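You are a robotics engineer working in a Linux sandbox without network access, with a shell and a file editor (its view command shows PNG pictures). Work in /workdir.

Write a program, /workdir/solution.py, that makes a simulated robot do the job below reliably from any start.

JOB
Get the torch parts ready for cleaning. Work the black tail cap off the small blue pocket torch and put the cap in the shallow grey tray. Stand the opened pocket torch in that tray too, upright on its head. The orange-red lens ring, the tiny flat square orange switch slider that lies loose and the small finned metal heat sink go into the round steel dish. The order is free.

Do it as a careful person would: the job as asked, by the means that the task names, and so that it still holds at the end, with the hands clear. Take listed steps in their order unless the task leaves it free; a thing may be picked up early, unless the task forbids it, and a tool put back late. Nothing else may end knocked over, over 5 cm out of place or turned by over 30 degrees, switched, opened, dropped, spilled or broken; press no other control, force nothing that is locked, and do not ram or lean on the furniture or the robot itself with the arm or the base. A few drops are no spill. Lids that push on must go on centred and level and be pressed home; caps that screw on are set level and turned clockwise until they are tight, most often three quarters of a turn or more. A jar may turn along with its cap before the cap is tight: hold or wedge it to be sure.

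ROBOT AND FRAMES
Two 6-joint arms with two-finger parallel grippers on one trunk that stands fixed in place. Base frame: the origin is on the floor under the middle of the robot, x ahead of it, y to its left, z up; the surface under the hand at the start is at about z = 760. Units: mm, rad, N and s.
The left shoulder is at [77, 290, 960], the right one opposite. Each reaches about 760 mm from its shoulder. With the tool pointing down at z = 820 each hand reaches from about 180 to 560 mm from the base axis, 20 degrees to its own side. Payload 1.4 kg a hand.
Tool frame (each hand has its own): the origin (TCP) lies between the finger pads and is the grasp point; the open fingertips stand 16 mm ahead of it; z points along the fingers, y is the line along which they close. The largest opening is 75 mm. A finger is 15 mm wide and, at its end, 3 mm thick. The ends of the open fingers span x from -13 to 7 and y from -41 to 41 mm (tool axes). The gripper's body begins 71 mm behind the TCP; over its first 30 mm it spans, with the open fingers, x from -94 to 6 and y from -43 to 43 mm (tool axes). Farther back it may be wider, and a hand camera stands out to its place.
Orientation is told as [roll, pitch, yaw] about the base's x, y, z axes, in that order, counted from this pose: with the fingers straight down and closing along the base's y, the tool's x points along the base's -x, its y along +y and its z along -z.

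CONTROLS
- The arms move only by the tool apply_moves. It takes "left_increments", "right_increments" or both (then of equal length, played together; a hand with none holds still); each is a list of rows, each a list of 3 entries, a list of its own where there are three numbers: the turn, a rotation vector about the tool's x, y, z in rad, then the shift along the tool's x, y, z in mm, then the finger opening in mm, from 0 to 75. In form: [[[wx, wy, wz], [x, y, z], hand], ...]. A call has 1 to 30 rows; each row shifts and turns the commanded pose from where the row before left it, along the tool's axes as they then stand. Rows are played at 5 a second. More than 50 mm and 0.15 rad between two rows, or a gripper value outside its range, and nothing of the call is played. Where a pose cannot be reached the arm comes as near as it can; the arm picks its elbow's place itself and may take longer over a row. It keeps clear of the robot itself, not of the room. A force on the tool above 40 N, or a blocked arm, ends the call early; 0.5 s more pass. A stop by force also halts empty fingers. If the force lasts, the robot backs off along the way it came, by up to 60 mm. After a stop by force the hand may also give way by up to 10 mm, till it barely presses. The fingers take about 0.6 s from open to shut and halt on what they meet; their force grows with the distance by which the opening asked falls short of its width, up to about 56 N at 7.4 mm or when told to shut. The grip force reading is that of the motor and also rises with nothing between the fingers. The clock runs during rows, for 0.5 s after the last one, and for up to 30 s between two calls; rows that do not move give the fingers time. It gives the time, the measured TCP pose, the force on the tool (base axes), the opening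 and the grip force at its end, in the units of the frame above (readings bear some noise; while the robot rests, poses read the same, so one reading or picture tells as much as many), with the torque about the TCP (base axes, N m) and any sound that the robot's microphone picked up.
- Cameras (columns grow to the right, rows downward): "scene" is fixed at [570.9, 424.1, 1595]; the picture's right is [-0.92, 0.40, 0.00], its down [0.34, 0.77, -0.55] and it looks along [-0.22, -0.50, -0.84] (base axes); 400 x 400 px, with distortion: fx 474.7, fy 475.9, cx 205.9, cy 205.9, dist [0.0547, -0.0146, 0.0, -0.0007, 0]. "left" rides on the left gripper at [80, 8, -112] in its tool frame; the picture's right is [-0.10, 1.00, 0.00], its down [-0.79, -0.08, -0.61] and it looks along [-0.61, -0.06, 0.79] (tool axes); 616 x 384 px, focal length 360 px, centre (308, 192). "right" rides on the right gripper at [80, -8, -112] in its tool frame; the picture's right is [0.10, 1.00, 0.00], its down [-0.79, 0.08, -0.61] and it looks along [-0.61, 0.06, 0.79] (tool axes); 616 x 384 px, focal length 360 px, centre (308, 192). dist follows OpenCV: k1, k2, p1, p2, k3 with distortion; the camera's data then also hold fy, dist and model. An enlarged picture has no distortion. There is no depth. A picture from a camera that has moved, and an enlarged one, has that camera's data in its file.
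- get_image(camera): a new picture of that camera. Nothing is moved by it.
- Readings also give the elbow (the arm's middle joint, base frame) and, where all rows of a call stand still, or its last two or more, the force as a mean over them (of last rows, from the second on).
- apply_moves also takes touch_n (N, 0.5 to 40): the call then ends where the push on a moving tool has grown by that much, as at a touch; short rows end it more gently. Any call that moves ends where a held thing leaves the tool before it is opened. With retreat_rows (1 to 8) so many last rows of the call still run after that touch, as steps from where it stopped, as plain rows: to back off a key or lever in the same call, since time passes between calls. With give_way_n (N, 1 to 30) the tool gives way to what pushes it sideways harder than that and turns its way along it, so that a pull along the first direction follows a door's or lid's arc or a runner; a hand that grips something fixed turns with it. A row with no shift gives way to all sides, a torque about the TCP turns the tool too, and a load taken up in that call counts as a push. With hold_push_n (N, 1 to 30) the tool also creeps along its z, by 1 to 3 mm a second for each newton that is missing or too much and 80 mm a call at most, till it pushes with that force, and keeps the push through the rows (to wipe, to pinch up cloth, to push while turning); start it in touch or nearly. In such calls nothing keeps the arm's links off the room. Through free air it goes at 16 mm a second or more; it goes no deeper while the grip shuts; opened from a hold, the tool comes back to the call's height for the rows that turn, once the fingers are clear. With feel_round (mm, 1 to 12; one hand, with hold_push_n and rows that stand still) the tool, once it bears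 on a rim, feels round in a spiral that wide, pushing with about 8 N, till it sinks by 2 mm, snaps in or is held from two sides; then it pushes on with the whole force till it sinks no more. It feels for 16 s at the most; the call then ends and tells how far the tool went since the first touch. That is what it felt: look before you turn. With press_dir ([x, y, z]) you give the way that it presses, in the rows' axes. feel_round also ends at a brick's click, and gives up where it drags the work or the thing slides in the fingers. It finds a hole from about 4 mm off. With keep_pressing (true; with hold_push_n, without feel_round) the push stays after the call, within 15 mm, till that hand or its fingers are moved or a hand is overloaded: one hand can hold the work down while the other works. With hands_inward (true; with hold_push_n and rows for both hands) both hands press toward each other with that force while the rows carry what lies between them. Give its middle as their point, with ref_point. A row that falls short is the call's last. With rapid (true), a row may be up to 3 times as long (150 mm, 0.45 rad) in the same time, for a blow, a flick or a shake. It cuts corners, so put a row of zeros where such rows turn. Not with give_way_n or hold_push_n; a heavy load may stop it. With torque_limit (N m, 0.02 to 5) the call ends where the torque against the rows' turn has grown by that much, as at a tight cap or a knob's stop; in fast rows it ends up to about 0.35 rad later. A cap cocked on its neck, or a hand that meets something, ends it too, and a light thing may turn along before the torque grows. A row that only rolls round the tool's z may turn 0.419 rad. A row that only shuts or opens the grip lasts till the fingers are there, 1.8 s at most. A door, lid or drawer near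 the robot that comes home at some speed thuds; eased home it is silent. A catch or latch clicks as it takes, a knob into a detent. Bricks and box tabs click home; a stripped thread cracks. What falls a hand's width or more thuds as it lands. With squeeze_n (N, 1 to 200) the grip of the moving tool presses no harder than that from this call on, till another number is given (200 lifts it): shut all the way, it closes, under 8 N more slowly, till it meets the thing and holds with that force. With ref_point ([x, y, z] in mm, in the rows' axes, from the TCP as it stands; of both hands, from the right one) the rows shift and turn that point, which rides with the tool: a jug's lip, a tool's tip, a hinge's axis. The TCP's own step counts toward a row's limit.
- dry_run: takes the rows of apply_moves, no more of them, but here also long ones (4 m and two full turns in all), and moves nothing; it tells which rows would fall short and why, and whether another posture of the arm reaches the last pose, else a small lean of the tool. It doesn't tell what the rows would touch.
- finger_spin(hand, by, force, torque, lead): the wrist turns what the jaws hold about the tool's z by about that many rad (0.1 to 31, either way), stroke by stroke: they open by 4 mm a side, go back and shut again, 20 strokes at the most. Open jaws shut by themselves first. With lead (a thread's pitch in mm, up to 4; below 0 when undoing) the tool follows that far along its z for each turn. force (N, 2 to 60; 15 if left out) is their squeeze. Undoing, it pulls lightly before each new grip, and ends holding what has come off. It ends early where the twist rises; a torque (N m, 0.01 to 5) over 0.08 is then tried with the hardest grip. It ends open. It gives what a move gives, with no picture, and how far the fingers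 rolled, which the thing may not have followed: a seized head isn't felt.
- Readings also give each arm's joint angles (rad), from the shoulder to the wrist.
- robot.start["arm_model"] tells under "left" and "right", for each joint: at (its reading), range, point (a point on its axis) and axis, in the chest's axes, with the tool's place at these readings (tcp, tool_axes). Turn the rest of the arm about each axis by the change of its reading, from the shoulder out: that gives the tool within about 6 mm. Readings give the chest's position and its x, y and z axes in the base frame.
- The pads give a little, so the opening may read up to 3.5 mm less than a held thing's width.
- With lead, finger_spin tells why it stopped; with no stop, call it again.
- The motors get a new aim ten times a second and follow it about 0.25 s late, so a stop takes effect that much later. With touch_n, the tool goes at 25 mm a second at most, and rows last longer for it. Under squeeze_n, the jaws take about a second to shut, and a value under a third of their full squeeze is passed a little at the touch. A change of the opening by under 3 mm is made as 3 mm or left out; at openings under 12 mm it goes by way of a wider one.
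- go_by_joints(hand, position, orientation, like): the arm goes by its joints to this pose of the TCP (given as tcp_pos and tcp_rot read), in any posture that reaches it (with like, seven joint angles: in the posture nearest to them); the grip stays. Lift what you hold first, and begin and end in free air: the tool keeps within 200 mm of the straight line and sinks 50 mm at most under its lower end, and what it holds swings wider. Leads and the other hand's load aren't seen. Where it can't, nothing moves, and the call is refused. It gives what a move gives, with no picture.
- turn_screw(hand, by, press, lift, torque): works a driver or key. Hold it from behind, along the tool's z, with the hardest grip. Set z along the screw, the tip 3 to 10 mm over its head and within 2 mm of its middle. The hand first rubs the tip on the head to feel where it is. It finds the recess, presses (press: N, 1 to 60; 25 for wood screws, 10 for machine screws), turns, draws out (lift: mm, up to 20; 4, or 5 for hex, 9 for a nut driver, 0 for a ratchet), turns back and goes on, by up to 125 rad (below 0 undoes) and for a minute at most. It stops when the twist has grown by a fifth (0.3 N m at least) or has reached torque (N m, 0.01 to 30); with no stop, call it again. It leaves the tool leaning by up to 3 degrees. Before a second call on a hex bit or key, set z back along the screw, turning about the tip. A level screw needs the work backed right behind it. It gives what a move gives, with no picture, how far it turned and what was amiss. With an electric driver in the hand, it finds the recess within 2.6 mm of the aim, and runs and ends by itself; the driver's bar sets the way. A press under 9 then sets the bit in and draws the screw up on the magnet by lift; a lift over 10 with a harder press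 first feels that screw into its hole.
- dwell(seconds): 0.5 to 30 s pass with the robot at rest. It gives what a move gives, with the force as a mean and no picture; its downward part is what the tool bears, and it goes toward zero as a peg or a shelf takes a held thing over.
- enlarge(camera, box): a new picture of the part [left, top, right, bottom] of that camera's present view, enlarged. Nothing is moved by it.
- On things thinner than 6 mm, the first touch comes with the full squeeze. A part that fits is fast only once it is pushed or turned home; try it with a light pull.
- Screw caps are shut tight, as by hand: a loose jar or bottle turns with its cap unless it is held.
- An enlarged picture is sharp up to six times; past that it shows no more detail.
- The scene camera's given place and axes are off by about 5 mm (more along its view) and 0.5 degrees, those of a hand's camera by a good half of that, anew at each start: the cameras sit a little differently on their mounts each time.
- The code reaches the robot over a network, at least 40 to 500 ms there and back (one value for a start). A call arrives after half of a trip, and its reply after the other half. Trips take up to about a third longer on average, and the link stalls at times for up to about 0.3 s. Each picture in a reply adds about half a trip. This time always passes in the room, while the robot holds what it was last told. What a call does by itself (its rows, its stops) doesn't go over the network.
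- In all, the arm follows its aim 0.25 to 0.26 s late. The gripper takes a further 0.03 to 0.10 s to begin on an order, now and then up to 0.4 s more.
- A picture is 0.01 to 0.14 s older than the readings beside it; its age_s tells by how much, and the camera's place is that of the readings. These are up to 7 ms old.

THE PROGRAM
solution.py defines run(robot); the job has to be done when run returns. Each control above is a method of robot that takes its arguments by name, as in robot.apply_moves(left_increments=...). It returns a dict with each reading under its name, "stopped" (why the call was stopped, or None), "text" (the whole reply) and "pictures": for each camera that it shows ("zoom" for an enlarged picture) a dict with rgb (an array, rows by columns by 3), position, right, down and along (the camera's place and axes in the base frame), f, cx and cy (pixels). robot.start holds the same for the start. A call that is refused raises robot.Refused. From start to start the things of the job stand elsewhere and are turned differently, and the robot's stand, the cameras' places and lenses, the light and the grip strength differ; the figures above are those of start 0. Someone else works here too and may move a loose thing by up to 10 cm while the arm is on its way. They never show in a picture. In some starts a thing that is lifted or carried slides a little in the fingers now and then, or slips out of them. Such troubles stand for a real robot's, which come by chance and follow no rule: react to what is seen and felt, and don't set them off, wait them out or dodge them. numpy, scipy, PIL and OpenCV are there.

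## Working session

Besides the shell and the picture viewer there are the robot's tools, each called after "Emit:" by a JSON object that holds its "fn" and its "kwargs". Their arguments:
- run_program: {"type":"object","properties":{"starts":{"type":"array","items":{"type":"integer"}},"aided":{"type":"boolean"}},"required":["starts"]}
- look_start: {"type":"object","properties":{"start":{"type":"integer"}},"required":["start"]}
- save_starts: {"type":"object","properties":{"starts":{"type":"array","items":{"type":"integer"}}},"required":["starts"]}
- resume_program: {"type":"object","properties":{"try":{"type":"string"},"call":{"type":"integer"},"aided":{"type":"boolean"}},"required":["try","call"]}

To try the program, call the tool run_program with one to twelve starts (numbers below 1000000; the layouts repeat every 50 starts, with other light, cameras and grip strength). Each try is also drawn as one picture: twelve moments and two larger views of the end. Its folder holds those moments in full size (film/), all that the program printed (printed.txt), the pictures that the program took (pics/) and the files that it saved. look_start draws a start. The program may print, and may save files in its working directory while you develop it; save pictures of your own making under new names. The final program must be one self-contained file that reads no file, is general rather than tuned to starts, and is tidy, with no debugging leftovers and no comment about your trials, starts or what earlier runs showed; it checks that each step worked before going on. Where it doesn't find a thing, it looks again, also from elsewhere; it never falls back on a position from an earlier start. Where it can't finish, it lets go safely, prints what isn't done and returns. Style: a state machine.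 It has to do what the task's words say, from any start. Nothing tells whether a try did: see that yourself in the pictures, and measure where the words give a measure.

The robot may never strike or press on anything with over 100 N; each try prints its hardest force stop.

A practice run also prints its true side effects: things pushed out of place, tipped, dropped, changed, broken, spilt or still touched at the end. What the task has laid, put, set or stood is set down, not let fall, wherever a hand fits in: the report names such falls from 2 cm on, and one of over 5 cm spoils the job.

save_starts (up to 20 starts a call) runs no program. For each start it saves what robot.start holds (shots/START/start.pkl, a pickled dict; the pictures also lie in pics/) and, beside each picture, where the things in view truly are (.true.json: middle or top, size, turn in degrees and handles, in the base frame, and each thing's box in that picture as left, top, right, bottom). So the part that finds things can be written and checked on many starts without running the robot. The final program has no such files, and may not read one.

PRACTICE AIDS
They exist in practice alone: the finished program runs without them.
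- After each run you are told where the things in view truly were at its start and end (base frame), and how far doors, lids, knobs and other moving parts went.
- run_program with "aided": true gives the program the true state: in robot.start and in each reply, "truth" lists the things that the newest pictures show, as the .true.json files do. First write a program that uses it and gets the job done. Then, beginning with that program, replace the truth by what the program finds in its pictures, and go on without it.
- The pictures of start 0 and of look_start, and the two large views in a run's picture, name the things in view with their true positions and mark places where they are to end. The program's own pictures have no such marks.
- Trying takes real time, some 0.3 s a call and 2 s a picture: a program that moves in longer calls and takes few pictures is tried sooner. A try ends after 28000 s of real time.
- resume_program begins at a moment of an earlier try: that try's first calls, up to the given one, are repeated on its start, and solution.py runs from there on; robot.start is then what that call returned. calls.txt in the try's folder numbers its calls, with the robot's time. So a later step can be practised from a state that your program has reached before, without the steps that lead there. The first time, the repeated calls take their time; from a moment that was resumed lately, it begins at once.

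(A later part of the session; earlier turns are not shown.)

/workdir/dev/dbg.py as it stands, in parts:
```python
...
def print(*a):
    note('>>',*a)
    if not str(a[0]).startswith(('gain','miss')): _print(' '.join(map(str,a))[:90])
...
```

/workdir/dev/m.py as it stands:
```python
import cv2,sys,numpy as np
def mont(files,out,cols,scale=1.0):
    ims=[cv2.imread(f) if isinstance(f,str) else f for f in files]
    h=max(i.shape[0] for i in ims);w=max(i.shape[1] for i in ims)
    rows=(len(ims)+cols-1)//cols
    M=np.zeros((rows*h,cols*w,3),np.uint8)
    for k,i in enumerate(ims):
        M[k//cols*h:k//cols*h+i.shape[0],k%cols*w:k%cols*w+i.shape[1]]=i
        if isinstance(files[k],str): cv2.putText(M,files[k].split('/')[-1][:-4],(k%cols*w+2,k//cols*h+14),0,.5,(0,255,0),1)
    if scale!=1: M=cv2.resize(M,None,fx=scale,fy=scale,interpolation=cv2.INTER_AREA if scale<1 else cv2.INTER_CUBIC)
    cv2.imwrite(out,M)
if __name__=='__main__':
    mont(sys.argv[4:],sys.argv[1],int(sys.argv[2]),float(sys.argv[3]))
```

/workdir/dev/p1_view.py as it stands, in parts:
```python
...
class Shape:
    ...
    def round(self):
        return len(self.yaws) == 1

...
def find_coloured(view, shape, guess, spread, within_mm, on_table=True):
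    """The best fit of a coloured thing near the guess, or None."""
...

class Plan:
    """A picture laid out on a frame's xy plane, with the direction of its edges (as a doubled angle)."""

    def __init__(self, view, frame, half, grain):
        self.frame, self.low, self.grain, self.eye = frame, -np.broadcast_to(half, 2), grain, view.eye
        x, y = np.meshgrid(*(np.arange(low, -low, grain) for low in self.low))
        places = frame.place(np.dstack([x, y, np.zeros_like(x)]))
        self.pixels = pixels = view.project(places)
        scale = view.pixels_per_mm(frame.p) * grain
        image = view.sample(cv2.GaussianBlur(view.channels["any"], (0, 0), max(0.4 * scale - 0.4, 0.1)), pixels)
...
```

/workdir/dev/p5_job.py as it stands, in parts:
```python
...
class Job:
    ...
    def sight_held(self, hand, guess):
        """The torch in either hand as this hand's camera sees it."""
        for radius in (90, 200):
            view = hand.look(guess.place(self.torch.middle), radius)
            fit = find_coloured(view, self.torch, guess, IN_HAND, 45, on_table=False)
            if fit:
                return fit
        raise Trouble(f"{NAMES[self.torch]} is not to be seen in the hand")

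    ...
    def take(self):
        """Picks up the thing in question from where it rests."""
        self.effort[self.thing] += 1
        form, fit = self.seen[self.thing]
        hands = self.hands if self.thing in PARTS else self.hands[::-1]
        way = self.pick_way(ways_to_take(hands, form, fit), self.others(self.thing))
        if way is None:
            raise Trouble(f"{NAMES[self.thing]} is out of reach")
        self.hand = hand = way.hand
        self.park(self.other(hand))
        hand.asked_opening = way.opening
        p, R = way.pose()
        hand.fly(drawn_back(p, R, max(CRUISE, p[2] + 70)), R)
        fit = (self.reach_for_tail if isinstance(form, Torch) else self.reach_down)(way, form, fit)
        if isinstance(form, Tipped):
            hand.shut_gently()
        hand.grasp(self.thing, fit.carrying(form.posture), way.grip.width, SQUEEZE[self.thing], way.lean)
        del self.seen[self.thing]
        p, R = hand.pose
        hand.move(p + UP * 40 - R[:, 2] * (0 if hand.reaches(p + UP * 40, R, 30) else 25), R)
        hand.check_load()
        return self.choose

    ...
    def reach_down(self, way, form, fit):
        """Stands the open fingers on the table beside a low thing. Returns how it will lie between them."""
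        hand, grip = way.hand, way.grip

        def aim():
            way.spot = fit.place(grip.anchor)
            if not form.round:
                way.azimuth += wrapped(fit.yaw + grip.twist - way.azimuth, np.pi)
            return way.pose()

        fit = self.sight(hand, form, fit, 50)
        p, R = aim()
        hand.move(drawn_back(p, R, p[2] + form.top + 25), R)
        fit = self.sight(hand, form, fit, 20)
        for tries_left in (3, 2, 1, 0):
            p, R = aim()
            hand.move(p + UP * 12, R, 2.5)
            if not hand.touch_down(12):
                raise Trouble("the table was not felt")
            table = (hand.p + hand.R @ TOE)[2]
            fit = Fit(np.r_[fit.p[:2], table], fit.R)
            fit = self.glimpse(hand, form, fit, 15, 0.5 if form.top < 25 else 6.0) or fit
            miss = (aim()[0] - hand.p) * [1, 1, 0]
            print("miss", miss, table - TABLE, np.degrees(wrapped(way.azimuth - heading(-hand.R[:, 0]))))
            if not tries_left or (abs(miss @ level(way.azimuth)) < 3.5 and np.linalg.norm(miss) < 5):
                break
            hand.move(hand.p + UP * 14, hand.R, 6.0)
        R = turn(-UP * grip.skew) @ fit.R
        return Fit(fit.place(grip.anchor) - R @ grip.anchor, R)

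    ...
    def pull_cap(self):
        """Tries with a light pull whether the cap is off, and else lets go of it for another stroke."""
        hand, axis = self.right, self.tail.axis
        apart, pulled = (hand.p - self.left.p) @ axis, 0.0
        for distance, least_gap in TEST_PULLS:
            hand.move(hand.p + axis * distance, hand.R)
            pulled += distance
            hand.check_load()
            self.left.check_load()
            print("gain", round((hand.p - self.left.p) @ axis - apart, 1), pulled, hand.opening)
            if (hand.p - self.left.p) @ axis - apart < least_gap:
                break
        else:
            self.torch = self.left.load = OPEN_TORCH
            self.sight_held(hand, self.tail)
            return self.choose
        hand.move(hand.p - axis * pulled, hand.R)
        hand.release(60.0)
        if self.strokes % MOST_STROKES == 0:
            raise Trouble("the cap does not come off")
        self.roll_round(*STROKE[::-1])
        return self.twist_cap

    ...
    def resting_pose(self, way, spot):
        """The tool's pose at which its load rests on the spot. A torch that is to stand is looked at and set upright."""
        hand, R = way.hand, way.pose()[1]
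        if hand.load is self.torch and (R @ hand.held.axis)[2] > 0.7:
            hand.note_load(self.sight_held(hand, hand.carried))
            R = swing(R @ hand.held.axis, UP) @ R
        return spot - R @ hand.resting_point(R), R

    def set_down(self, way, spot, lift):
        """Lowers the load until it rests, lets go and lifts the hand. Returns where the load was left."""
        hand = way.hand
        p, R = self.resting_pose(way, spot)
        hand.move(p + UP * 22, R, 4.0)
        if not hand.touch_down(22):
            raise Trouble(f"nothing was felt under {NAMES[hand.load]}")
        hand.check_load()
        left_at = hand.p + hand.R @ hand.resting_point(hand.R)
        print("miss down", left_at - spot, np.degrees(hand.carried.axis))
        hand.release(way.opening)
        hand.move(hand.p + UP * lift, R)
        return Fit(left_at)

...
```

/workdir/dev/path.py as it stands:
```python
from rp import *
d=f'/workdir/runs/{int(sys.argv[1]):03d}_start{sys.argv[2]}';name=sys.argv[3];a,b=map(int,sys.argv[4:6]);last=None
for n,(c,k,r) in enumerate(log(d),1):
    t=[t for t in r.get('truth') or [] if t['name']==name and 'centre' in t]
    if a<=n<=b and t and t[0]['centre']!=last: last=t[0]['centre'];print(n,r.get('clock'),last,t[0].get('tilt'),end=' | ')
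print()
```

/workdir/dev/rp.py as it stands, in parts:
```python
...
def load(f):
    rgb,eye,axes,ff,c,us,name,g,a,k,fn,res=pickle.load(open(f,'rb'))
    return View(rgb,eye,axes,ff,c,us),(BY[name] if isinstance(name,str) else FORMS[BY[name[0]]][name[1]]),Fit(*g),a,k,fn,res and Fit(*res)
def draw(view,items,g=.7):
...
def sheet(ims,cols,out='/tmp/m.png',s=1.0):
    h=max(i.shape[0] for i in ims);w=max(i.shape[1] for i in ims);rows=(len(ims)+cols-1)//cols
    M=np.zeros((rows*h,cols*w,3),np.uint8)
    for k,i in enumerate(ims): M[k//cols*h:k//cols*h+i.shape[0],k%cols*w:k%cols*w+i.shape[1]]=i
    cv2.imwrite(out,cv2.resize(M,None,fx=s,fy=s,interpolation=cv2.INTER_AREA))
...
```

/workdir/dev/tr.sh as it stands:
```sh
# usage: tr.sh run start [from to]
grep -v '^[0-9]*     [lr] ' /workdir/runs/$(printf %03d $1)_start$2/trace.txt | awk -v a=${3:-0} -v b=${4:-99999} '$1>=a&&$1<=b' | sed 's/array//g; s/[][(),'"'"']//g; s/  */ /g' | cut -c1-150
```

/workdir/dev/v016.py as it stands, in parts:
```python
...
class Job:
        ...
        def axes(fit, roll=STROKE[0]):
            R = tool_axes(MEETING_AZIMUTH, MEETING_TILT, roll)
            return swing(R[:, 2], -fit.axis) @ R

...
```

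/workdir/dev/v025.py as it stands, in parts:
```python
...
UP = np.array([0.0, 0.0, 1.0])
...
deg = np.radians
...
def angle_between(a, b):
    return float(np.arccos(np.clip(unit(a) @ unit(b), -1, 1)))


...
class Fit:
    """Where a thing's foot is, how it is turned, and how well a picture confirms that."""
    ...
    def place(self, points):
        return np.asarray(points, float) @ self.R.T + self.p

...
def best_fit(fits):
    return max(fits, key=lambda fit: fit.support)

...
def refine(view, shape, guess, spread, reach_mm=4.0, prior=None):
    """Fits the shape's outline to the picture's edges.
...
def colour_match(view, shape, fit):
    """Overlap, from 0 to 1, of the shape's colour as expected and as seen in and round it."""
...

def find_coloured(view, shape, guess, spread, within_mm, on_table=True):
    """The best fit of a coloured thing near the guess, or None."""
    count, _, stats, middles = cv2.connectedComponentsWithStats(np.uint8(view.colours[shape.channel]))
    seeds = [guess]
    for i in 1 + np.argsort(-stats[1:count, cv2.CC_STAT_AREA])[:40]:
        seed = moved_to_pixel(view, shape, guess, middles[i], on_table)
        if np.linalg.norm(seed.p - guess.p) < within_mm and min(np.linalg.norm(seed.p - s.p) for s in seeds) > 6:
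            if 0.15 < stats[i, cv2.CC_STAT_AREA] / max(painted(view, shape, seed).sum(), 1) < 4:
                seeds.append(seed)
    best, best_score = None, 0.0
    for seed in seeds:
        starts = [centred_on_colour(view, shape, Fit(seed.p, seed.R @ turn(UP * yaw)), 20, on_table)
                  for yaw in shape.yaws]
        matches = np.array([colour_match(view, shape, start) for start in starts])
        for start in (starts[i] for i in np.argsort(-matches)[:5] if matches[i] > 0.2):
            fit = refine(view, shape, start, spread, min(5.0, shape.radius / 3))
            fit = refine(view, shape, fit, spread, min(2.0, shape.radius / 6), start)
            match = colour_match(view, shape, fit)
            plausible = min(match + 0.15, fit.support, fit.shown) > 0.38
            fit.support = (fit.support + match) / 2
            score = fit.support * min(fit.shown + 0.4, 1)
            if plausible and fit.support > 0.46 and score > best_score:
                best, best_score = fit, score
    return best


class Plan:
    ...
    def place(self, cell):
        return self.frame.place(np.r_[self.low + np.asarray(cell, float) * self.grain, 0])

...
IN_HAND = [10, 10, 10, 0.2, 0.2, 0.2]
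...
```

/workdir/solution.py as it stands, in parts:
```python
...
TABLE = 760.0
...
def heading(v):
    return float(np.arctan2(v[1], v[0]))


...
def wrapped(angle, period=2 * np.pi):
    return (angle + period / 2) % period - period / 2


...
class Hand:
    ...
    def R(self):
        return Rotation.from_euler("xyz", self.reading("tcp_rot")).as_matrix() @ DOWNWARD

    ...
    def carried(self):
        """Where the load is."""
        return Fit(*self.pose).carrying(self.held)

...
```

Emit:
{"fn": "run_program", "kwargs": {"starts": [50,51,54,55,56,57,58,59,60,62,63,64], "aided": true}}

```text
start 50: the program ran to its end; ended at 462 s after 301 calls; force stops 0; side effects: none; picture: runs/026_start50/film.png
truly, at the start (base frame, mm): pocket torch middle [549.0, -33.0, 798.0], turned 179.0 degrees; parts tray top [455.0, -217.0, 764.0], turned -167.0 degrees; lens ring middle [390.0, 46.0, 765.0], turned 26.0 degrees; steel dish middle [531.0, 181.0, 781.0], turned 92.0 degrees; switch cap middle [480.0, 33.0, 761.0], turned 169.0 degrees; used heat sink middle [470.0, 100.0, 766.0], turned 70.0 degrees; parts tray middle [455.0, -217.0, 772.0], turned -167.0 degrees; torch tail cap middle [549.0, -33.0, 844.0], turned 179.0 degrees; pocket torch switch middle [549.0, -18.0, 802.0], slid to -0.0 (shut 0.0, open 6.0); treble knob middle [649.0, 102.0, 771.0], turned to 50.0 degrees (shut -135.0, open 135.0); bass knob middle [654.0, 83.0, 771.0], turned to -0.0 degrees (shut -135.0, open 135.0); volume knob middle [658.0, 64.0, 771.0], turned to 70.0 degrees (shut 0.0, open 270.0); stylus middle [620.0, -351.0, 764.0], turned 75.0 degrees
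truly, at the end (base frame, mm): pocket torch middle [501.0, -208.0, 802.0], turned 122.0 degrees; parts tray top [455.0, -217.0, 764.0], turned -167.0 degrees; lens ring middle [532.0, 178.0, 788.0], turned 44.0 degrees; steel dish middle [531.0, 181.0, 781.0], turned 92.0 degrees; switch cap middle [541.0, 176.0, 768.0], turned 160.0 degrees; used heat sink middle [529.0, 179.0, 775.0], turned 74.0 degrees; torch tail cap middle [411.0, -224.0, 772.0], turned 120.0 degrees; parts tray middle [455.0, -217.0, 772.0], turned -167.0 degrees; pocket torch switch middle [514.0, -200.0, 806.0], slid to -0.0 (shut 0.0, open 6.0)
truly, parts that move: pocket torch switch slides from 0 (shut) to 6 (open) mm: -0 at the start, -0 to -0 on the way, -0 at the end; treble knob turns from -135 (shut) to 135 (open) degrees: 50 at the start, 50 to 50 on the way, 50 at the end; bass knob turns from -135 (shut) to 135 (open) degrees: -0 at the start, -0 to -0 on the way, -0 at the end; volume knob turns from 0 (shut) to 270 (open) degrees: 70 at the start, 70 to 70 on the way, 70 at the end; red clip jaw turns from 0 (shut) to 14 (open) degrees: -0 at the start, -0 to -0 on the way, -0 at the end; small black clip jaw turns from 0 (shut) to 14 (open) degrees: -0 at the start, -0 to -0 on the way, -0 at the end; cell tester sliding contact slides from 0 (shut) to 12 (open) mm: 0 at the start, 0 to 0 on the way, 0 at the end
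hand_over: the right arm was stopped: stopped in row 2 (right hand): the held thing left t

start 51: the program ran to its end; ended at 375 s after 273 calls; force stops 0; side effects: none; picture: runs/026_start51/film.png
truly, at the start (base frame, mm): pocket torch middle [635.0, -140.0, 798.0], turned -91.0 degrees; parts tray top [590.0, -349.0, 764.0], turned -101.0 degrees; lens ring middle [478.0, -7.0, 765.0], turned 43.0 degrees; steel dish middle [610.0, -4.0, 781.0], turned 125.0 degrees; switch cap middle [417.0, 55.0, 761.0], turned -24.0 degrees; used heat sink middle [600.0, 125.0, 766.0], turned 173.0 degrees; torch tail cap middle [635.0, -140.0, 844.0], turned -91.0 degrees; pocket torch switch middle [620.0, -140.0, 802.0], slid to -0.0 (shut 0.0, open 6.0); parts tray middle [590.0, -349.0, 772.0], turned -101.0 degrees
truly, at the end (base frame, mm): pocket torch middle [601.0, -310.0, 802.0], turned -107.0 degrees; parts tray top [590.0, -350.0, 764.0], turned -101.0 degrees; lens ring middle [617.0, -1.0, 783.0], turned 50.0 degrees; steel dish middle [621.0, -5.0, 781.0], turned 124.0 degrees; switch cap middle [637.0, -15.0, 768.0], turned -28.0 degrees; used heat sink middle [633.0, -8.0, 777.0], turned 150.0 degrees; torch tail cap middle [562.0, -390.0, 772.0], turned -115.0 degrees; parts tray middle [590.0, -350.0, 772.0], turned -101.0 degrees
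truly, parts that move: pocket torch switch slides from 0 (shut) to 6 (open) mm: -0 at the start, -0 to -0 on the way, -0 at the end; volume knob turns from 0 (shut) to 270 (open) degrees: 70 at the start, 70 to 70 on the way, 70 at the end; red clip jaw turns from 0 (shut) to 14 (open) degrees: -0 at the start, -0 to -0 on the way, -0 at the end; bass knob turns from -135 (shut) to 135 (open) degrees: -0 at the start, -0 to -0 on the way, -0 at the end; treble knob turns from -135 (shut) to 135 (open) degrees: 50 at the start, 50 to 50 on the way, 50 at the end; cell tester sliding contact slides from 0 (shut) to 12 (open) mm: 0 at the start, 0 to 0 on the way, 0 at the end; small black clip jaw turns from 0 (shut) to 14 (open) degrees: -0 at the start, -0 to -0 on the way, -0 at the end

start 54: the program ran to its end; ended at 358 s after 263 calls; force stops 0; side effects: none; picture: runs/026_start54/film.png
truly, at the start (base frame, mm): pocket torch middle [602.0, -87.0, 798.0], turned -169.0 degrees; parts tray top [482.0, -319.0, 764.0], turned 134.0 degrees; lens ring middle [413.0, -91.0, 765.0], turned -163.0 degrees; steel dish middle [578.0, 91.0, 781.0], turned 168.0 degrees; switch cap middle [550.0, 223.0, 761.0], turned 8.0 degrees; used heat sink middle [481.0, 102.0, 766.0], turned 63.0 degrees; torch tail cap middle [602.0, -87.0, 844.0], turned -169.0 degrees; parts tray middle [482.0, -319.0, 772.0], turned 134.0 degrees; pocket torch switch middle [599.0, -72.0, 802.0], slid to -0.0 (shut 0.0, open 6.0)
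truly, at the end (base frame, mm): pocket torch middle [521.0, -361.0, 802.0], turned 166.0 degrees; parts tray top [483.0, -324.0, 764.0], turned 135.0 degrees; lens ring middle [590.0, 80.0, 788.0], turned -141.0 degrees; steel dish middle [580.0, 87.0, 781.0], turned 166.0 degrees; switch cap middle [593.0, 76.0, 768.0], turned -19.0 degrees; used heat sink middle [591.0, 82.0, 776.0], turned 72.0 degrees; torch tail cap middle [449.0, -302.0, 772.0], turned 172.0 degrees; parts tray middle [483.0, -324.0, 772.0], turned 135.0 degrees
truly, parts that move: pocket torch switch slides from 0 (shut) to 6 (open) mm: -0 at the start, -0 to -0 on the way, -0 at the end; red clip jaw turns from 0 (shut) to 14 (open) degrees: -0 at the start, -0 to -0 on the way, -0 at the end; volume knob turns from 0 (shut) to 270 (open) degrees: 70 at the start, 70 to 70 on the way, 70 at the end; bass knob turns from -135 (shut) to 135 (open) degrees: -0 at the start, -0 to -0 on the way, -0 at the end; treble knob turns from -135 (shut) to 135 (open) degrees: 50 at the start, 50 to 50 on the way, 50 at the end; small black clip jaw turns from 0 (shut) to 14 (open) degrees: -0 at the start, -0 to -0 on the way, -0 at the end

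start 55: the program ran to its end; ended at 349 s after 263 calls; force stops 0; side effects: none; picture: runs/026_start55/film.png
truly, at the start (base frame, mm): pocket torch middle [443.0, -40.0, 798.0], turned 24.0 degrees; parts tray top [446.0, -205.0, 764.0], turned -18.0 degrees; lens ring middle [422.0, 33.0, 765.0], turned -129.0 degrees; steel dish middle [568.0, 108.0, 781.0], turned -122.0 degrees; switch cap middle [487.0, 301.0, 761.0], turned -80.0 degrees; used heat sink middle [621.0, 265.0, 766.0], turned -123.0 degrees; torch tail cap middle [443.0, -40.0, 844.0], turned 24.0 degrees; pocket torch switch middle [449.0, -54.0, 802.0], slid to -0.0 (shut 0.0, open 6.0); parts tray middle [446.0, -205.0, 772.0], turned -18.0 degrees; treble knob middle [699.0, 152.0, 771.0], turned to 50.0 degrees (shut -135.0, open 135.0)
truly, at the end (base frame, mm): pocket torch middle [491.0, -221.0, 802.0], turned 2.0 degrees; parts tray top [445.0, -202.0, 764.0], turned -18.0 degrees; lens ring middle [575.0, 97.0, 788.0], turned -113.0 degrees; steel dish middle [568.0, 104.0, 781.0], turned -125.0 degrees; switch cap middle [581.0, 93.0, 768.0], turned -119.0 degrees; used heat sink middle [570.0, 102.0, 775.0], turned -120.0 degrees; torch tail cap middle [401.0, -184.0, 772.0], turned 9.0 degrees; pocket torch switch middle [491.0, -236.0, 806.0], slid to -0.0 (shut 0.0, open 6.0); parts tray middle [445.0, -202.0, 772.0], turned -18.0 degrees
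truly, parts that move: pocket torch switch slides from 0 (shut) to 6 (open) mm: -0 at the start, -0 to -0 on the way, -0 at the end; treble knob turns from -135 (shut) to 135 (open) degrees: 50 at the start, 50 to 50 on the way, 50 at the end; volume knob turns from 0 (shut) to 270 (open) degrees: 70 at the start, 70 to 70 on the way, 70 at the end; bass knob turns from -135 (shut) to 135 (open) degrees: -0 at the start, -0 to -0 on the way, -0 at the end; red clip jaw turns from 0 (shut) to 14 (open) degrees: -0 at the start, -0 to -0 on the way, -0 at the end; small black clip jaw turns from 0 (shut) to 14 (open) degrees: -0 at the start, -0 to -0 on the way, -0 at the end

start 56: the program ran to its end; ended at 393 s after 276 calls; force stops 0; side effects: none; picture: runs/026_start56/film.png
truly, at the start (base frame, mm): pocket torch middle [471.0, -23.0, 798.0], turned -81.0 degrees; parts tray top [469.0, -278.0, 764.0], turned -20.0 degrees; lens ring middle [412.0, 86.0, 765.0], turned 87.0 degrees; steel dish middle [540.0, 228.0, 781.0], turned -78.0 degrees; switch cap middle [321.0, 304.0, 761.0], turned -72.0 degrees; used heat sink middle [502.0, 360.0, 766.0], turned 138.0 degrees; torch tail cap middle [471.0, -23.0, 844.0], turned -81.0 degrees; pocket torch switch middle [456.0, -26.0, 802.0], slid to -0.0 (shut 0.0, open 6.0); parts tray middle [469.0, -278.0, 772.0], turned -20.0 degrees; treble knob middle [649.0, 152.0, 771.0], turned to 50.0 degrees (shut -135.0, open 135.0); bass knob middle [654.0, 133.0, 771.0], turned to -0.0 degrees (shut -135.0, open 135.0); volume knob middle [658.0, 114.0, 771.0], turned to 70.0 degrees (shut 0.0, open 270.0); stylus middle [620.0, -301.0, 764.0], turned 75.0 degrees
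truly, at the end (base frame, mm): pocket torch middle [431.0, -263.0, 802.0], turned -104.0 degrees; parts tray top [469.0, -278.0, 764.0], turned -20.0 degrees; lens ring middle [554.0, 227.0, 789.0], turned 106.0 degrees; steel dish middle [541.0, 228.0, 781.0], turned -78.0 degrees; switch cap middle [550.0, 227.0, 768.0], turned -98.0 degrees; used heat sink middle [541.0, 230.0, 775.0], turned 172.0 degrees; pocket torch switch middle [417.0, -259.0, 806.0], slid to -0.0 (shut 0.0, open 6.0); parts tray middle [469.0, -278.0, 772.0], turned -20.0 degrees; torch tail cap middle [507.0, -291.0, 772.0], turned -118.0 degrees; block battery middle [605.0, -479.0, 768.0], turned 82.0 degrees
truly, parts that move: pocket torch switch slides from 0 (shut) to 6 (open) mm: -0 at the start, -0 to -0 on the way, -0 at the end; treble knob turns from -135 (shut) to 135 (open) degrees: 50 at the start, 50 to 50 on the way, 50 at the end; bass knob turns from -135 (shut) to 135 (open) degrees: -0 at the start, -0 to -0 on the way, -0 at the end; volume knob turns from 0 (shut) to 270 (open) degrees: 70 at the start, 70 to 70 on the way, 70 at the end; red clip jaw turns from 0 (shut) to 14 (open) degrees: -0 at the start, -0 to -0 on the way, -0 at the end; cell tester sliding contact slides from 0 (shut) to 12 (open) mm: 0 at the start, 0 to 0 on the way, 0 at the end; phone power button slides from 0 (shut) to 0 (open) mm: -0 at the start, -0 to -0 on the way, -0 at the end

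start 57: the program ran to its end; ended at 323 s after 269 calls; force stops 0; side effects: none; picture: runs/026_start57/film.png
truly, at the start (base frame, mm): pocket torch middle [566.0, -26.0, 798.0], turned -179.0 degrees; parts tray top [454.0, -239.0, 764.0], turned 143.0 degrees; lens ring middle [364.0, -46.0, 765.0], turned 177.0 degrees; steel dish middle [508.0, 257.0, 781.0], turned 124.0 degrees; switch cap middle [344.0, 57.0, 761.0], turned -6.0 degrees; used heat sink middle [383.0, 355.0, 766.0], turned -149.0 degrees; parts tray middle [454.0, -239.0, 772.0], turned 143.0 degrees; torch tail cap middle [566.0, -26.0, 844.0], turned -179.0 degrees; pocket torch switch middle [566.0, -11.0, 802.0], slid to -0.0 (shut 0.0, open 6.0); treble knob middle [649.0, 152.0, 771.0], turned to 50.0 degrees (shut -135.0, open 135.0); bass knob middle [654.0, 133.0, 771.0], turned to -0.0 degrees (shut -135.0, open 135.0); stylus middle [620.0, -301.0, 764.0], turned 75.0 degrees; volume knob middle [658.0, 114.0, 771.0], turned to 70.0 degrees (shut 0.0, open 270.0)
truly, at the end (base frame, mm): pocket torch middle [490.0, -263.0, 802.0], turned 154.0 degrees; parts tray top [453.0, -236.0, 764.0], turned 143.0 degrees; lens ring middle [523.0, 256.0, 788.0], turned -141.0 degrees; steel dish middle [509.0, 257.0, 781.0], turned 124.0 degrees; switch cap middle [520.0, 255.0, 768.0], turned -2.0 degrees; used heat sink middle [512.0, 254.0, 776.0], turned 178.0 degrees; torch tail cap middle [419.0, -211.0, 772.0], turned 166.0 degrees; parts tray middle [453.0, -236.0, 772.0], turned 143.0 degrees; block battery middle [605.0, -479.0, 768.0], turned 82.0 degrees
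truly, parts that move: pocket torch switch slides from 0 (shut) to 6 (open) mm: -0 at the start, -0 to -0 on the way, -0 at the end; treble knob turns from -135 (shut) to 135 (open) degrees: 50 at the start, 50 to 50 on the way, 50 at the end; bass knob turns from -135 (shut) to 135 (open) degrees: -0 at the start, -0 to -0 on the way, -0 at the end; volume knob turns from 0 (shut) to 270 (open) degrees: 70 at the start, 70 to 70 on the way, 70 at the end; red clip jaw turns from 0 (shut) to 14 (open) degrees: -0 at the start, -0 to -0 on the way, -0 at the end; cell tester sliding contact slides from 0 (shut) to 12 (open) mm: 0 at the start, 0 to 0 on the way, 0 at the end

start 58: the program ran to its end; ended at 403 s after 326 calls; force stops 0; side effects: none; picture: runs/026_start58/film.png
truly, at the start (base frame, mm): pocket torch middle [587.0, -97.0, 798.0], turned 45.0 degrees; parts tray top [459.0, -190.0, 764.0], turned 83.0 degrees; lens ring middle [473.0, 76.0, 765.0], turned 103.0 degrees; steel dish middle [607.0, 206.0, 781.0], turned 180.0 degrees; switch cap middle [411.0, 119.0, 761.0], turned 68.0 degrees; used heat sink middle [420.0, 266.0, 766.0], turned -170.0 degrees; parts tray middle [459.0, -190.0, 772.0], turned 83.0 degrees; torch tail cap middle [587.0, -97.0, 844.0], turned 45.0 degrees
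truly, at the end (base frame, mm): pocket torch middle [465.0, -144.0, 802.0], turned 45.0 degrees; parts tray top [459.0, -194.0, 764.0], turned 83.0 degrees; lens ring middle [625.0, 210.0, 789.0], turned 124.0 degrees; steel dish middle [610.0, 209.0, 781.0], turned -179.0 degrees; switch cap middle [629.0, 209.0, 768.0], turned 20.0 degrees; used heat sink middle [615.0, 211.0, 775.0], turned 172.0 degrees; torch tail cap middle [459.0, -237.0, 772.0], turned 34.0 degrees; parts tray middle [459.0, -194.0, 772.0], turned 83.0 degrees
truly, parts that move: red clip jaw turns from 0 (shut) to 14 (open) degrees: -0 at the start, -0 to -0 on the way, -0 at the end; volume knob turns from 0 (shut) to 270 (open) degrees: 70 at the start, 70 to 70 on the way, 70 at the end; bass knob turns from -135 (shut) to 135 (open) degrees: -0 at the start, -0 to -0 on the way, -0 at the end; treble knob turns from -135 (shut) to 135 (open) degrees: 50 at the start, 50 to 50 on the way, 50 at the end; pocket torch switch slides from 0 (shut) to 6 (open) mm: -0 at the start, -0 to -0 on the way, -0 at the end; cell tester sliding contact slides from 0 (shut) to 12 (open) mm: 0 at the start, 0 to 0 on the way, 0 at the end
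put: the left arm was stopped: stopped in row 7 (left hand): the held thing left the tool;
take: the heat sink is not where it was

start 59: the program ran to its end; ended at 411 s after 308 calls; force stops 0; side effects: none; picture: runs/026_start59/film.png
truly, at the start (base frame, mm): pocket torch middle [509.0, -145.0, 798.0], turned 174.0 degrees; parts tray top [507.0, -323.0, 764.0], turned -20.0 degrees; lens ring middle [387.0, -111.0, 765.0], turned 176.0 degrees; steel dish middle [566.0, 37.0, 781.0], turned -16.0 degrees; switch cap middle [553.0, 135.0, 761.0], turned 54.0 degrees; used heat sink middle [424.0, 275.0, 766.0], turned 95.0 degrees; torch tail cap middle [509.0, -145.0, 844.0], turned 174.0 degrees; pocket torch switch middle [511.0, -130.0, 802.0], slid to -0.0 (shut 0.0, open 6.0); parts tray middle [507.0, -323.0, 772.0], turned -20.0 degrees
truly, at the end (base frame, mm): pocket torch middle [466.0, -311.0, 802.0], turned 155.0 degrees; parts tray top [507.0, -323.0, 764.0], turned -20.0 degrees; lens ring middle [564.0, 41.0, 784.0], turned -163.0 degrees; steel dish middle [569.0, 35.0, 781.0], turned -16.0 degrees; switch cap middle [582.0, 27.0, 768.0], turned 61.0 degrees; used heat sink middle [576.0, 31.0, 776.0], turned 61.0 degrees; pocket torch switch middle [473.0, -297.0, 806.0], slid to -0.0 (shut 0.0, open 6.0); parts tray middle [507.0, -323.0, 772.0], turned -20.0 degrees; torch tail cap middle [548.0, -338.0, 772.0], turned 151.0 degrees
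truly, parts that move: pocket torch switch slides from 0 (shut) to 6 (open) mm: -0 at the start, -0 to -0 on the way, -0 at the end; volume knob turns from 0 (shut) to 270 (open) degrees: 70 at the start, 70 to 70 on the way, 70 at the end; bass knob turns from -135 (shut) to 135 (open) degrees: -0 at the start, -0 to -0 on the way, -0 at the end; red clip jaw turns from 0 (shut) to 14 (open) degrees: -0 at the start, -0 to -0 on the way, -0 at the end; treble knob turns from -135 (shut) to 135 (open) degrees: 50 at the start, 50 to 50 on the way, 50 at the end; cell tester sliding contact slides from 0 (shut) to 12 (open) mm: 0 at the start, 0 to 0 on the way, 0 at the end; small black clip jaw turns from 0 (shut) to 14 (open) degrees: -0 at the start, -0 to -0 on the way, -0 at the end; phone power button slides from 0 (shut) to 0 (open) mm: -0 at the start, -0 to -0 on the way, -0 at the end
take: the switch slider is not where it was

start 60: the program ran to its end; ended at 370 s after 272 calls; force stops 0; side effects: none; picture: runs/026_start60/film.png
truly, at the start (base frame, mm): pocket torch middle [602.0, -39.0, 798.0], turned -151.0 degrees; parts tray top [451.0, -179.0, 764.0], turned -69.0 degrees; lens ring middle [406.0, -8.0, 765.0], turned -11.0 degrees; steel dish middle [556.0, 113.0, 781.0], turned 63.0 degrees; switch cap middle [489.0, 244.0, 761.0], turned -90.0 degrees; used heat sink middle [411.0, 286.0, 766.0], turned -39.0 degrees; parts tray middle [451.0, -179.0, 772.0], turned -69.0 degrees; torch tail cap middle [602.0, -39.0, 844.0], turned -151.0 degrees; pocket torch switch middle [595.0, -26.0, 802.0], slid to -0.0 (shut 0.0, open 6.0); treble knob middle [699.0, 152.0, 771.0], turned to 50.0 degrees (shut -135.0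, open 135.0)
truly, at the end (base frame, mm): pocket torch middle [448.0, -143.0, 802.0], turned -152.0 degrees; parts tray top [448.0, -171.0, 764.0], turned -69.0 degrees; lens ring middle [575.0, 112.0, 788.0], turned 11.0 degrees; steel dish middle [560.0, 115.0, 781.0], turned 63.0 degrees; used heat sink middle [563.0, 117.0, 775.0], turned -16.0 degrees; torch tail cap middle [464.0, -221.0, 772.0], turned -172.0 degrees; parts tray middle [448.0, -171.0, 772.0], turned -69.0 degrees
truly, parts that move: pocket torch switch slides from 0 (shut) to 6 (open) mm: -0 at the start, -0 to -0 on the way, -0 at the end; treble knob turns from -135 (shut) to 135 (open) degrees: 50 at the start, 50 to 50 on the way, 50 at the end; red clip jaw turns from 0 (shut) to 14 (open) degrees: -0 at the start, -0 to -0 on the way, -0 at the end; volume knob turns from 0 (shut) to 270 (open) degrees: 70 at the start, 70 to 70 on the way, 70 at the end; bass knob turns from -135 (shut) to 135 (open) degrees: -0 at the start, -0 to -0 on the way, -0 at the end; small black clip jaw turns from 0 (shut) to 14 (open) degrees: -0 at the start, -0 to -0 on the way, -0 at the end
face_cap: the pocket torch is not to be seen in the hand

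start 62: the program ran to its end; ended at 359 s after 259 calls; force stops 0; side effects: none; picture: runs/026_start62/film.png
truly, at the start (base frame, mm): pocket torch middle [467.0, -78.0, 798.0], turned 162.0 degrees; parts tray top [444.0, -226.0, 764.0], turned 7.0 degrees; lens ring middle [469.0, 40.0, 765.0], turned -38.0 degrees; steel dish middle [515.0, 201.0, 781.0], turned 29.0 degrees; switch cap middle [420.0, 99.0, 761.0], turned -25.0 degrees; used heat sink middle [611.0, 226.0, 766.0], turned 158.0 degrees; torch tail cap middle [467.0, -78.0, 844.0], turned 162.0 degrees; pocket torch switch middle [472.0, -64.0, 802.0], slid to -0.0 (shut 0.0, open 6.0); parts tray middle [444.0, -226.0, 772.0], turned 7.0 degrees
truly, at the end (base frame, mm): pocket torch middle [496.0, -221.0, 802.0], turned 143.0 degrees; parts tray top [444.0, -224.0, 764.0], turned 6.0 degrees; lens ring middle [524.0, 197.0, 789.0], turned -23.0 degrees; steel dish middle [516.0, 201.0, 781.0], turned 29.0 degrees; switch cap middle [530.0, 196.0, 770.0], turned -13.0 degrees; used heat sink middle [521.0, 199.0, 776.0], turned 166.0 degrees; torch tail cap middle [397.0, -227.0, 772.0], turned 142.0 degrees; parts tray middle [444.0, -224.0, 772.0], turned 6.0 degrees; pocket torch switch middle [505.0, -209.0, 806.0], slid to -0.0 (shut 0.0, open 6.0); sponge middle [520.0, 650.0, 776.0]
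truly, parts that move: pocket torch switch slides from 0 (shut) to 6 (open) mm: -0 at the start, -0 to -0 on the way, -0 at the end; volume knob turns from 0 (shut) to 270 (open) degrees: 70 at the start, 70 to 70 on the way, 70 at the end; bass knob turns from -135 (shut) to 135 (open) degrees: -0 at the start, -0 to -0 on the way, -0 at the end; treble knob turns from -135 (shut) to 135 (open) degrees: 50 at the start, 50 to 50 on the way, 50 at the end; red clip jaw turns from 0 (shut) to 14 (open) degrees: -0 at the start, -0 to -0 on the way, -0 at the end; cell tester sliding contact slides from 0 (shut) to 12 (open) mm: 0 at the start, 0 to 0 on the way, 0 at the end; phone power button slides from 0 (shut) to 0 (open) mm: -0 at the start, -0 to -0 on the way, -0 at the end

start 63: the program ran to its end; ended at 366 s after 282 calls; force stops 0; side effects: none; picture: runs/026_start63/film.png
truly, at the start (base frame, mm): pocket torch middle [394.0, -151.0, 798.0], turned 174.0 degrees; parts tray top [454.0, -400.0, 764.0], turned -13.0 degrees; lens ring middle [358.0, -4.0, 765.0], turned -33.0 degrees; steel dish middle [474.0, 21.0, 781.0], turned 156.0 degrees; switch cap middle [350.0, 202.0, 761.0], turned -15.0 degrees; used heat sink middle [467.0, 155.0, 766.0], turned 149.0 degrees; torch tail cap middle [394.0, -151.0, 844.0], turned 174.0 degrees; pocket torch switch middle [396.0, -136.0, 802.0], slid to -0.0 (shut 0.0, open 6.0); parts tray middle [454.0, -400.0, 772.0], turned -13.0 degrees; treble knob middle [649.0, 52.0, 771.0], turned to 50.0 degrees (shut -135.0, open 135.0); bass knob middle [654.0, 33.0, 771.0], turned to -0.0 degrees (shut -135.0, open 135.0)
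truly, at the end (base frame, mm): pocket torch middle [412.0, -383.0, 802.0], turned 133.0 degrees; parts tray top [456.0, -396.0, 764.0], turned -12.0 degrees; lens ring middle [483.0, 16.0, 788.0], turned -60.0 degrees; steel dish middle [476.0, 20.0, 781.0], turned 156.0 degrees; switch cap middle [483.0, 14.0, 768.0], turned -31.0 degrees; used heat sink middle [473.0, 16.0, 776.0], turned 150.0 degrees; pocket torch switch middle [423.0, -373.0, 806.0], slid to -0.0 (shut 0.0, open 6.0); parts tray middle [456.0, -396.0, 772.0], turned -12.0 degrees; torch tail cap middle [504.0, -404.0, 772.0], turned 137.0 degrees; stylus middle [620.0, -401.0, 764.0], turned 75.0 degrees
truly, parts that move: pocket torch switch slides from 0 (shut) to 6 (open) mm: -0 at the start, -0 to -0 on the way, -0 at the end; treble knob turns from -135 (shut) to 135 (open) degrees: 50 at the start, 50 to 50 on the way, 50 at the end; bass knob turns from -135 (shut) to 135 (open) degrees: -0 at the start, -0 to -0 on the way, -0 at the end; volume knob turns from 0 (shut) to 270 (open) degrees: 70 at the start, 70 to 70 on the way, 70 at the end; red clip jaw turns from 0 (shut) to 14 (open) degrees: -0 at the start, -0 to -0 on the way, -0 at the end; phone power button slides from 0 (shut) to 0 (open) mm: -0 at the start, -0 to -0 on the way, -0 at the end
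take: the switch slider is not where it was

start 64: the program ran to its end; ended at 390 s after 271 calls; force stops 0; side effects: none; picture: runs/026_start64/film.png
truly, at the start (base frame, mm): pocket torch middle [444.0, -108.0, 798.0], turned -100.0 degrees; parts tray top [545.0, -241.0, 764.0], turned -165.0 degrees; lens ring middle [515.0, -93.0, 765.0], turned -56.0 degrees; steel dish middle [603.0, 70.0, 781.0], turned 138.0 degrees; switch cap middle [542.0, 220.0, 761.0], turned 176.0 degrees; used heat sink middle [431.0, 207.0, 766.0], turned -17.0 degrees; torch tail cap middle [444.0, -108.0, 844.0], turned -100.0 degrees; pocket torch switch middle [429.0, -105.0, 802.0], slid to -0.0 (shut 0.0, open 6.0); parts tray middle [545.0, -241.0, 772.0], turned -165.0 degrees
truly, at the end (base frame, mm): pocket torch middle [595.0, -238.0, 802.0], turned -119.0 degrees; parts tray top [545.0, -241.0, 764.0], turned -165.0 degrees; lens ring middle [616.0, 64.0, 788.0], turned -38.0 degrees; steel dish middle [609.0, 67.0, 781.0], turned 137.0 degrees; used heat sink middle [615.0, 63.0, 776.0], turned -24.0 degrees; torch tail cap middle [505.0, -254.0, 772.0], turned -120.0 degrees; parts tray middle [545.0, -241.0, 772.0], turned -165.0 degrees; pocket torch switch middle [582.0, -230.0, 806.0], slid to -0.0 (shut 0.0, open 6.0)
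truly, parts that move: pocket torch switch slides from 0 (shut) to 6 (open) mm: -0 at the start, -0 to -0 on the way, -0 at the end; volume knob turns from 0 (shut) to 270 (open) degrees: 70 at the start, 70 to 70 on the way, 70 at the end; bass knob turns from -135 (shut) to 135 (open) degrees: -0 at the start, -0 to -0 on the way, -0 at the end; treble knob turns from -135 (shut) to 135 (open) degrees: 50 at the start, 50 to 50 on the way, 50 at the end; red clip jaw turns from 0 (shut) to 14 (open) degrees: -0 at the start, -0 to -0 on the way, -0 at the end; small black clip jaw turns from 0 (shut) to 14 (open) degrees: -0 at the start, -0 to -0 on the way, -0 at the end; cell tester sliding contact slides from 0 (shut) to 12 (open) mm: 0 at the start, 0 to 0 on the way, 0 at the end
```

```bash
cd /workdir/dev; for s in 60 64; do python3 path.py 26 $s 'switch cap' 0 999 | tr '|' '\n' | tail -4 | tr '\n' '|'; echo; done; sh tr.sh 26 60 25 62 | grep -v 'sink\|slider\|ring\|dish\|tray' | cut -c1-110; ls ../runs/026_start60/dbg | grep torch | head -14 | tr '\n' ' '
```

```text
 246 345.4 [573.0, 111.0, 768.0] 1 | 247 347.0 [574.0, 110.0, 768.0] 1 | 248 348.2 [575.0, 111.0, 769.0] 7 | |
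 203 304.3 [610.0, 63.0, 768.0] 0 | 204 306.0 [612.0, 62.0, 768.0] 0 | 246 365.3 [614.0, 61.0, 768.0] 0 | |
25 == hand_over pocket torch
27 see torch 503.7 -29.8 853.9 d -0.1 -0.9 0.8 -18.6 -33.3 26 0.93
29 see torch 517.7 -55.3 841.7 d 14. -25.5 -12.3 -24.8 -30. 24 0.78
31 see torch 515. -53.7 842.6 d -2.7 1.6 1. -24.8 -29.7 24 0.72
33 see torch 513.1 -53.2 842.5 d -1.9 0.5 -0.2 -24.6 -30. 24 0.7
36 == face_cap pocket torch
38 see torch 513.7 -35.8 850.8 d 1.1 17.9 8.6 -19.6 -31.5 26 0.77
40 see torch None
41 see torch None
41 >> face_cap: the pocket torch is not to be seen in the hand
41 == recover pocket torch
43 == survey pocket torch
55 == face_cap pocket torch
58 see torch 507.2 0.3 870.5 d -1.2 24.5 11. -12.9 -34.9 29 0.75
60 see torch 518.7 0.4 858.4 d 11.5 0.1 -12.1 -15.1 -34.1 29 0.51
61 == twist_cap pocket torch
62 see torch 518.2 0.7 859.1 d -0.4 0.3 0.7 -15.2 -34.3 28 0.56
011_torch.jpg 011_torch.pkl 015_torch.jpg 015_torch.pkl 017_torch.jpg 017_torch.pkl 023_torch.jpg 023_torch.pkl 027_torch.jpg 027_torch.pkl 029_torch.jpg 029_torch.pkl 031_torch.jpg 031_torch.pkl 
```

```bash
cd /workdir/dev; D=../runs/026_start60/dbg; python3 m.py /tmp/m.png 2 0.9 $D/038_torch.jpg $D/040_torch.jpg $D/060_torch.jpg $D/062_torch.jpg; grep -h -A2 '== twist_cap' ../runs/02[2-6]*/trace.txt | grep 'see torch' | awk '{print $NF}' | tr -d ')' | sort -n | awk '{a[NR]=$1} END{print NR,a[1],a[2],a[3],a[4],a[5],a[int(NR*.1)],a[int(NR*.5)],a[NR]}'
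```

```text
87 0.5 0.53 0.56 0.57 0.57 0.58 0.64 0.83
```

View /tmp/m.png

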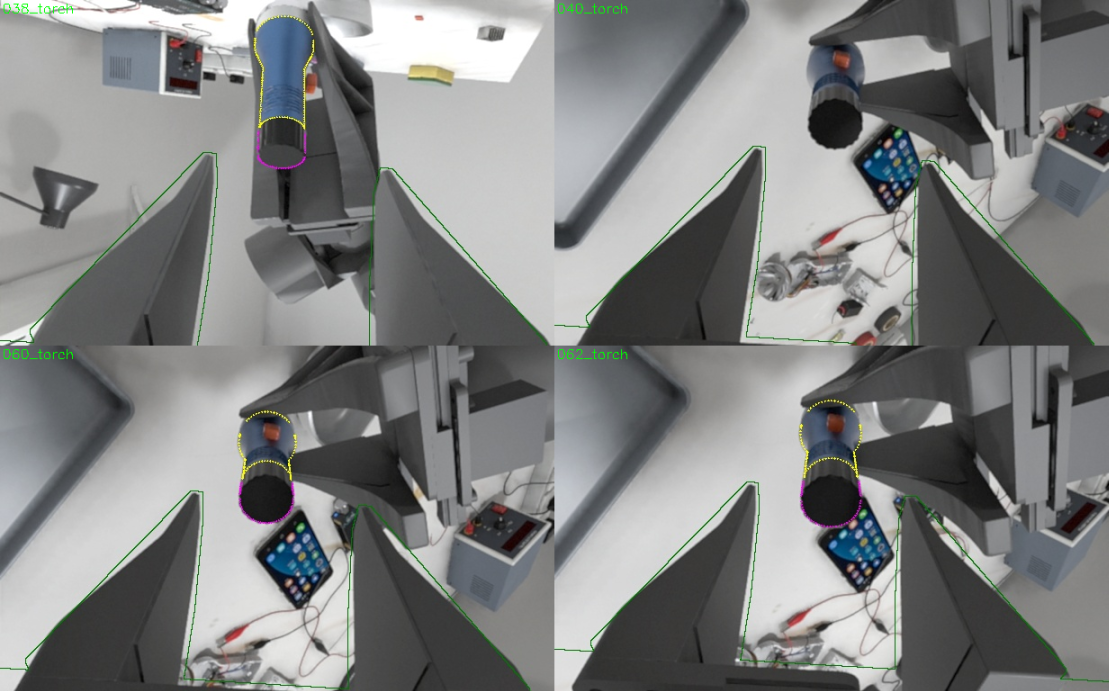

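```bash
cd /workdir/dev; cat > t_end.py <<'EOF'
from rp import *
def edge_fit(v,sh,g):
    fits=[]
    for dx,dy in product((-10,0,10),repeat=2):
        s=Fit(g.p+v.axes[:,0]*dx+v.axes[:,1]*dy,g.R)
        fits.append(refine(v,sh,refine(v,sh,s,IN_HAND,6.0,g),IN_HAND,2.0,g))
    return best_fit(fits)
ims=[]
for f in ['/workdir/runs/026_start60/dbg/040_torch.pkl','/workdir/runs/026_start60/dbg/041_torch.pkl']:
    v,sh,g,a,k,fn,res=load(f); e=edge_fit(v,sh,g); print(e.support,e.shown,colour_match(v,sh,e),e.p-g.p,np.degrees(e.axis),np.degrees(g.axis)); ims+= [draw(v,[(sh,g)]),draw(v,[(sh,e)])]
sheet(ims,4,s=0.65)
out=[];neg=[]
for f in sorted(glob.glob('/workdir/runs/026_start5[0-8]/dbg/*_torch.pkl')):
    v,sh,g,a,k,fn,res=load(f)
    if fn!='find_coloured' or res is None or angle_between(res.axis,v.eye-res.p)>deg(32): continue
    e=edge_fit(v,sh,g); out.append((e.support,colour_match(v,sh,e),np.linalg.norm(e.place(UP*80)-res.place(UP*80))))
    if len(neg)<14:
        g2=Fit(g.p+v.axes[:,0]*-45,g.R); e=edge_fit(v,sh,g2); neg.append(e.support)
out=np.array(out);print(len(out));print(np.percentile(out,[0,5,25,50,90,100],axis=0).T);print(np.sort(neg))
EOF
python3 t_end.py
```

```text
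0.6312056737588653 1.0 0.2764900662251656 [12.61  6.24 -6.98] [-21.35 -31.26  43.01] [-19.63 -31.51  43.64]
0.6690140845070423 1.0 0.21661863592699326 [13.62  6.91 -8.38] [-21.11 -31.3   43.1 ] [-19.63 -31.51  43.64]
60
[[0.6  0.63 0.66 0.71 0.79 0.83]
 [0.36 0.44 0.54 0.58 0.67 0.73]
 [0.   0.01 0.01 0.03 0.11 0.27]]
[0.07 0.07 0.08 0.09 0.09 0.09 0.1  0.1  0.1  0.11 0.12 0.13 0.14 0.19]
```

View /tmp/m.png

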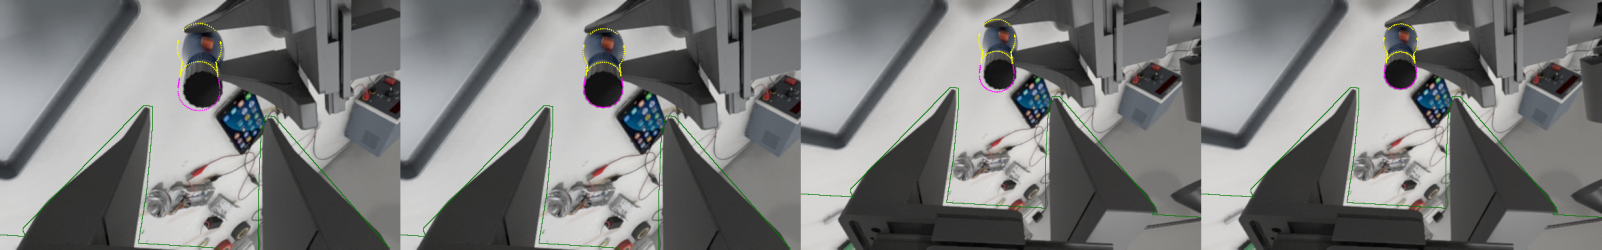

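```bash
cd /workdir/dev; python3 - <<'EOF'
def sub(f,a,b):
    s=open(f).read(); assert s.count(a)==1,(f,a,s.count(a)); open(f,'w').write(s.replace(a,b))
sub('p1_view.py','''class Plan:
''','''def find_by_edges(view, shape, guess, spread):
    """The best fit of a thing's outline close to the guess, however little of its colour shows, or None."""
    seeds = [Fit(guess.p + view.axes[:, :2] @ shift, guess.R) for shift in product((-10, 0, 10), repeat=2)]
    fit = best_fit(refine(view, shape, refine(view, shape, seed, spread, 6.0, guess), spread, 2.0, guess)
                   for seed in seeds)
    return fit if min(fit.support, fit.shown) > 0.5 else None


class Plan:
''')
sub('p5_job.py','''            fit = find_coloured(view, self.torch, guess, IN_HAND, 45, on_table=False)
''','''            fit = (find_coloured(view, self.torch, guess, IN_HAND, 45, on_table=False)
                   or find_by_edges(view, self.torch, guess, IN_HAND))
''')
sub('p5_job.py','''            print("miss", miss, table - TABLE, np.degrees(wrapped(way.azimuth - heading(-hand.R[:, 0]))))
''','')
sub('p5_job.py','''            print("gain", round((hand.p - self.left.p) @ axis - apart, 1), pulled, hand.opening)
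''','')
sub('p5_job.py','''        print("miss down", left_at - spot, np.degrees(hand.carried.axis))
''','')
sub('p5_job.py','''        """The tool's pose at which its load rests on the spot. A torch that is to stand is looked at and set upright."""''','''        """The tool's pose at which its load rests on the spot. A torch that is to stand is set truly upright."""''')
EOF
cat > t_end2.py <<'EOF'
from rp import *
for f in ['/workdir/runs/026_start60/dbg/040_torch.pkl','/workdir/runs/026_start60/dbg/041_torch.pkl']:
    v,sh,g,a,k,fn,res=load(f); e=find_by_edges(v,sh,g,IN_HAND); print(e.support,e.p-g.p)
EOF
python3 t_end2.py
cat > final.sh <<'EOF'
cd /workdir/dev; python3 - <<'PY'
import glob
parts=[open(f).read().strip('\n') for f in sorted(glob.glob('p[0-5]_*.py'))]
open('../solution.py','w').write('\n\n\n'.join(parts)+'\n')
PY
python3 -m py_compile ../solution.py
EOF
sh final.sh; cd ..; wc -l solution.py; awk 'length>120{print FILENAME":"FNR": "length}' solution.py; grep -n 'print(\|open(\|truth\|import' solution.py; python3 -m pyflakes solution.py 2>&1 | head; python3 - <<'EOF'
import ast,re
s=open('/workdir/solution.py').read(); t=ast.parse(s)
names=[n.name for n in ast.walk(t) if isinstance(n,(ast.FunctionDef,ast.ClassDef))]+[x.id for n in t.body if isinstance(n,ast.Assign) for tg in n.targets for x in ast.walk(tg) if isinstance(x,ast.Name)]
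print('used once only:',[n for n in set(names) if len(re.findall(r'\b'+n+r'\b',s))<2])
print(re.findall(r'\n\n\n\n+',s))
EOF
```

```text
0.6312056737588653 [12.61  6.24 -6.98]
0.6690140845070423 [13.62  6.91 -8.38]
1803 solution.py
5:from collections import Counter, defaultdict, namedtuple
6:from itertools import product
8:import cv2
9:import numpy as np
10:from scipy import ndimage
11:from scipy.spatial.transform import Rotation
1303:                print(f"{state.__name__}: {trouble}")
1793:                print(f"finish: {trouble}")
1796:                print("not done: the pocket torch is not opened, and it and its cap are not in the tray")
1798:                print(f"not done: {NAMES[thing]} is not in {NAMES[GOALS[thing]]}, or was not seen there")
python3.13: No module named pyflakes
used once only: []
[]
```

```bash
cd /workdir/dev; python3 - <<'EOF'
def sub(f,a,b):
    s=open(f).read(); assert s.count(a)==1,(f,a,s.count(a)); open(f,'w').write(s.replace(a,b))
sub('p5_job.py','''        if way is None:
            return self.hand_over if thing''','''        if way is None:
            self.effort[thing] += 2
            return self.hand_over if thing''')
EOF
sh final.sh; cp ../solution.py v027_final.py; md5sum ../solution.py
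```

```text
97987e650f2f6507529a71e89c0ee12e  ../solution.py
```

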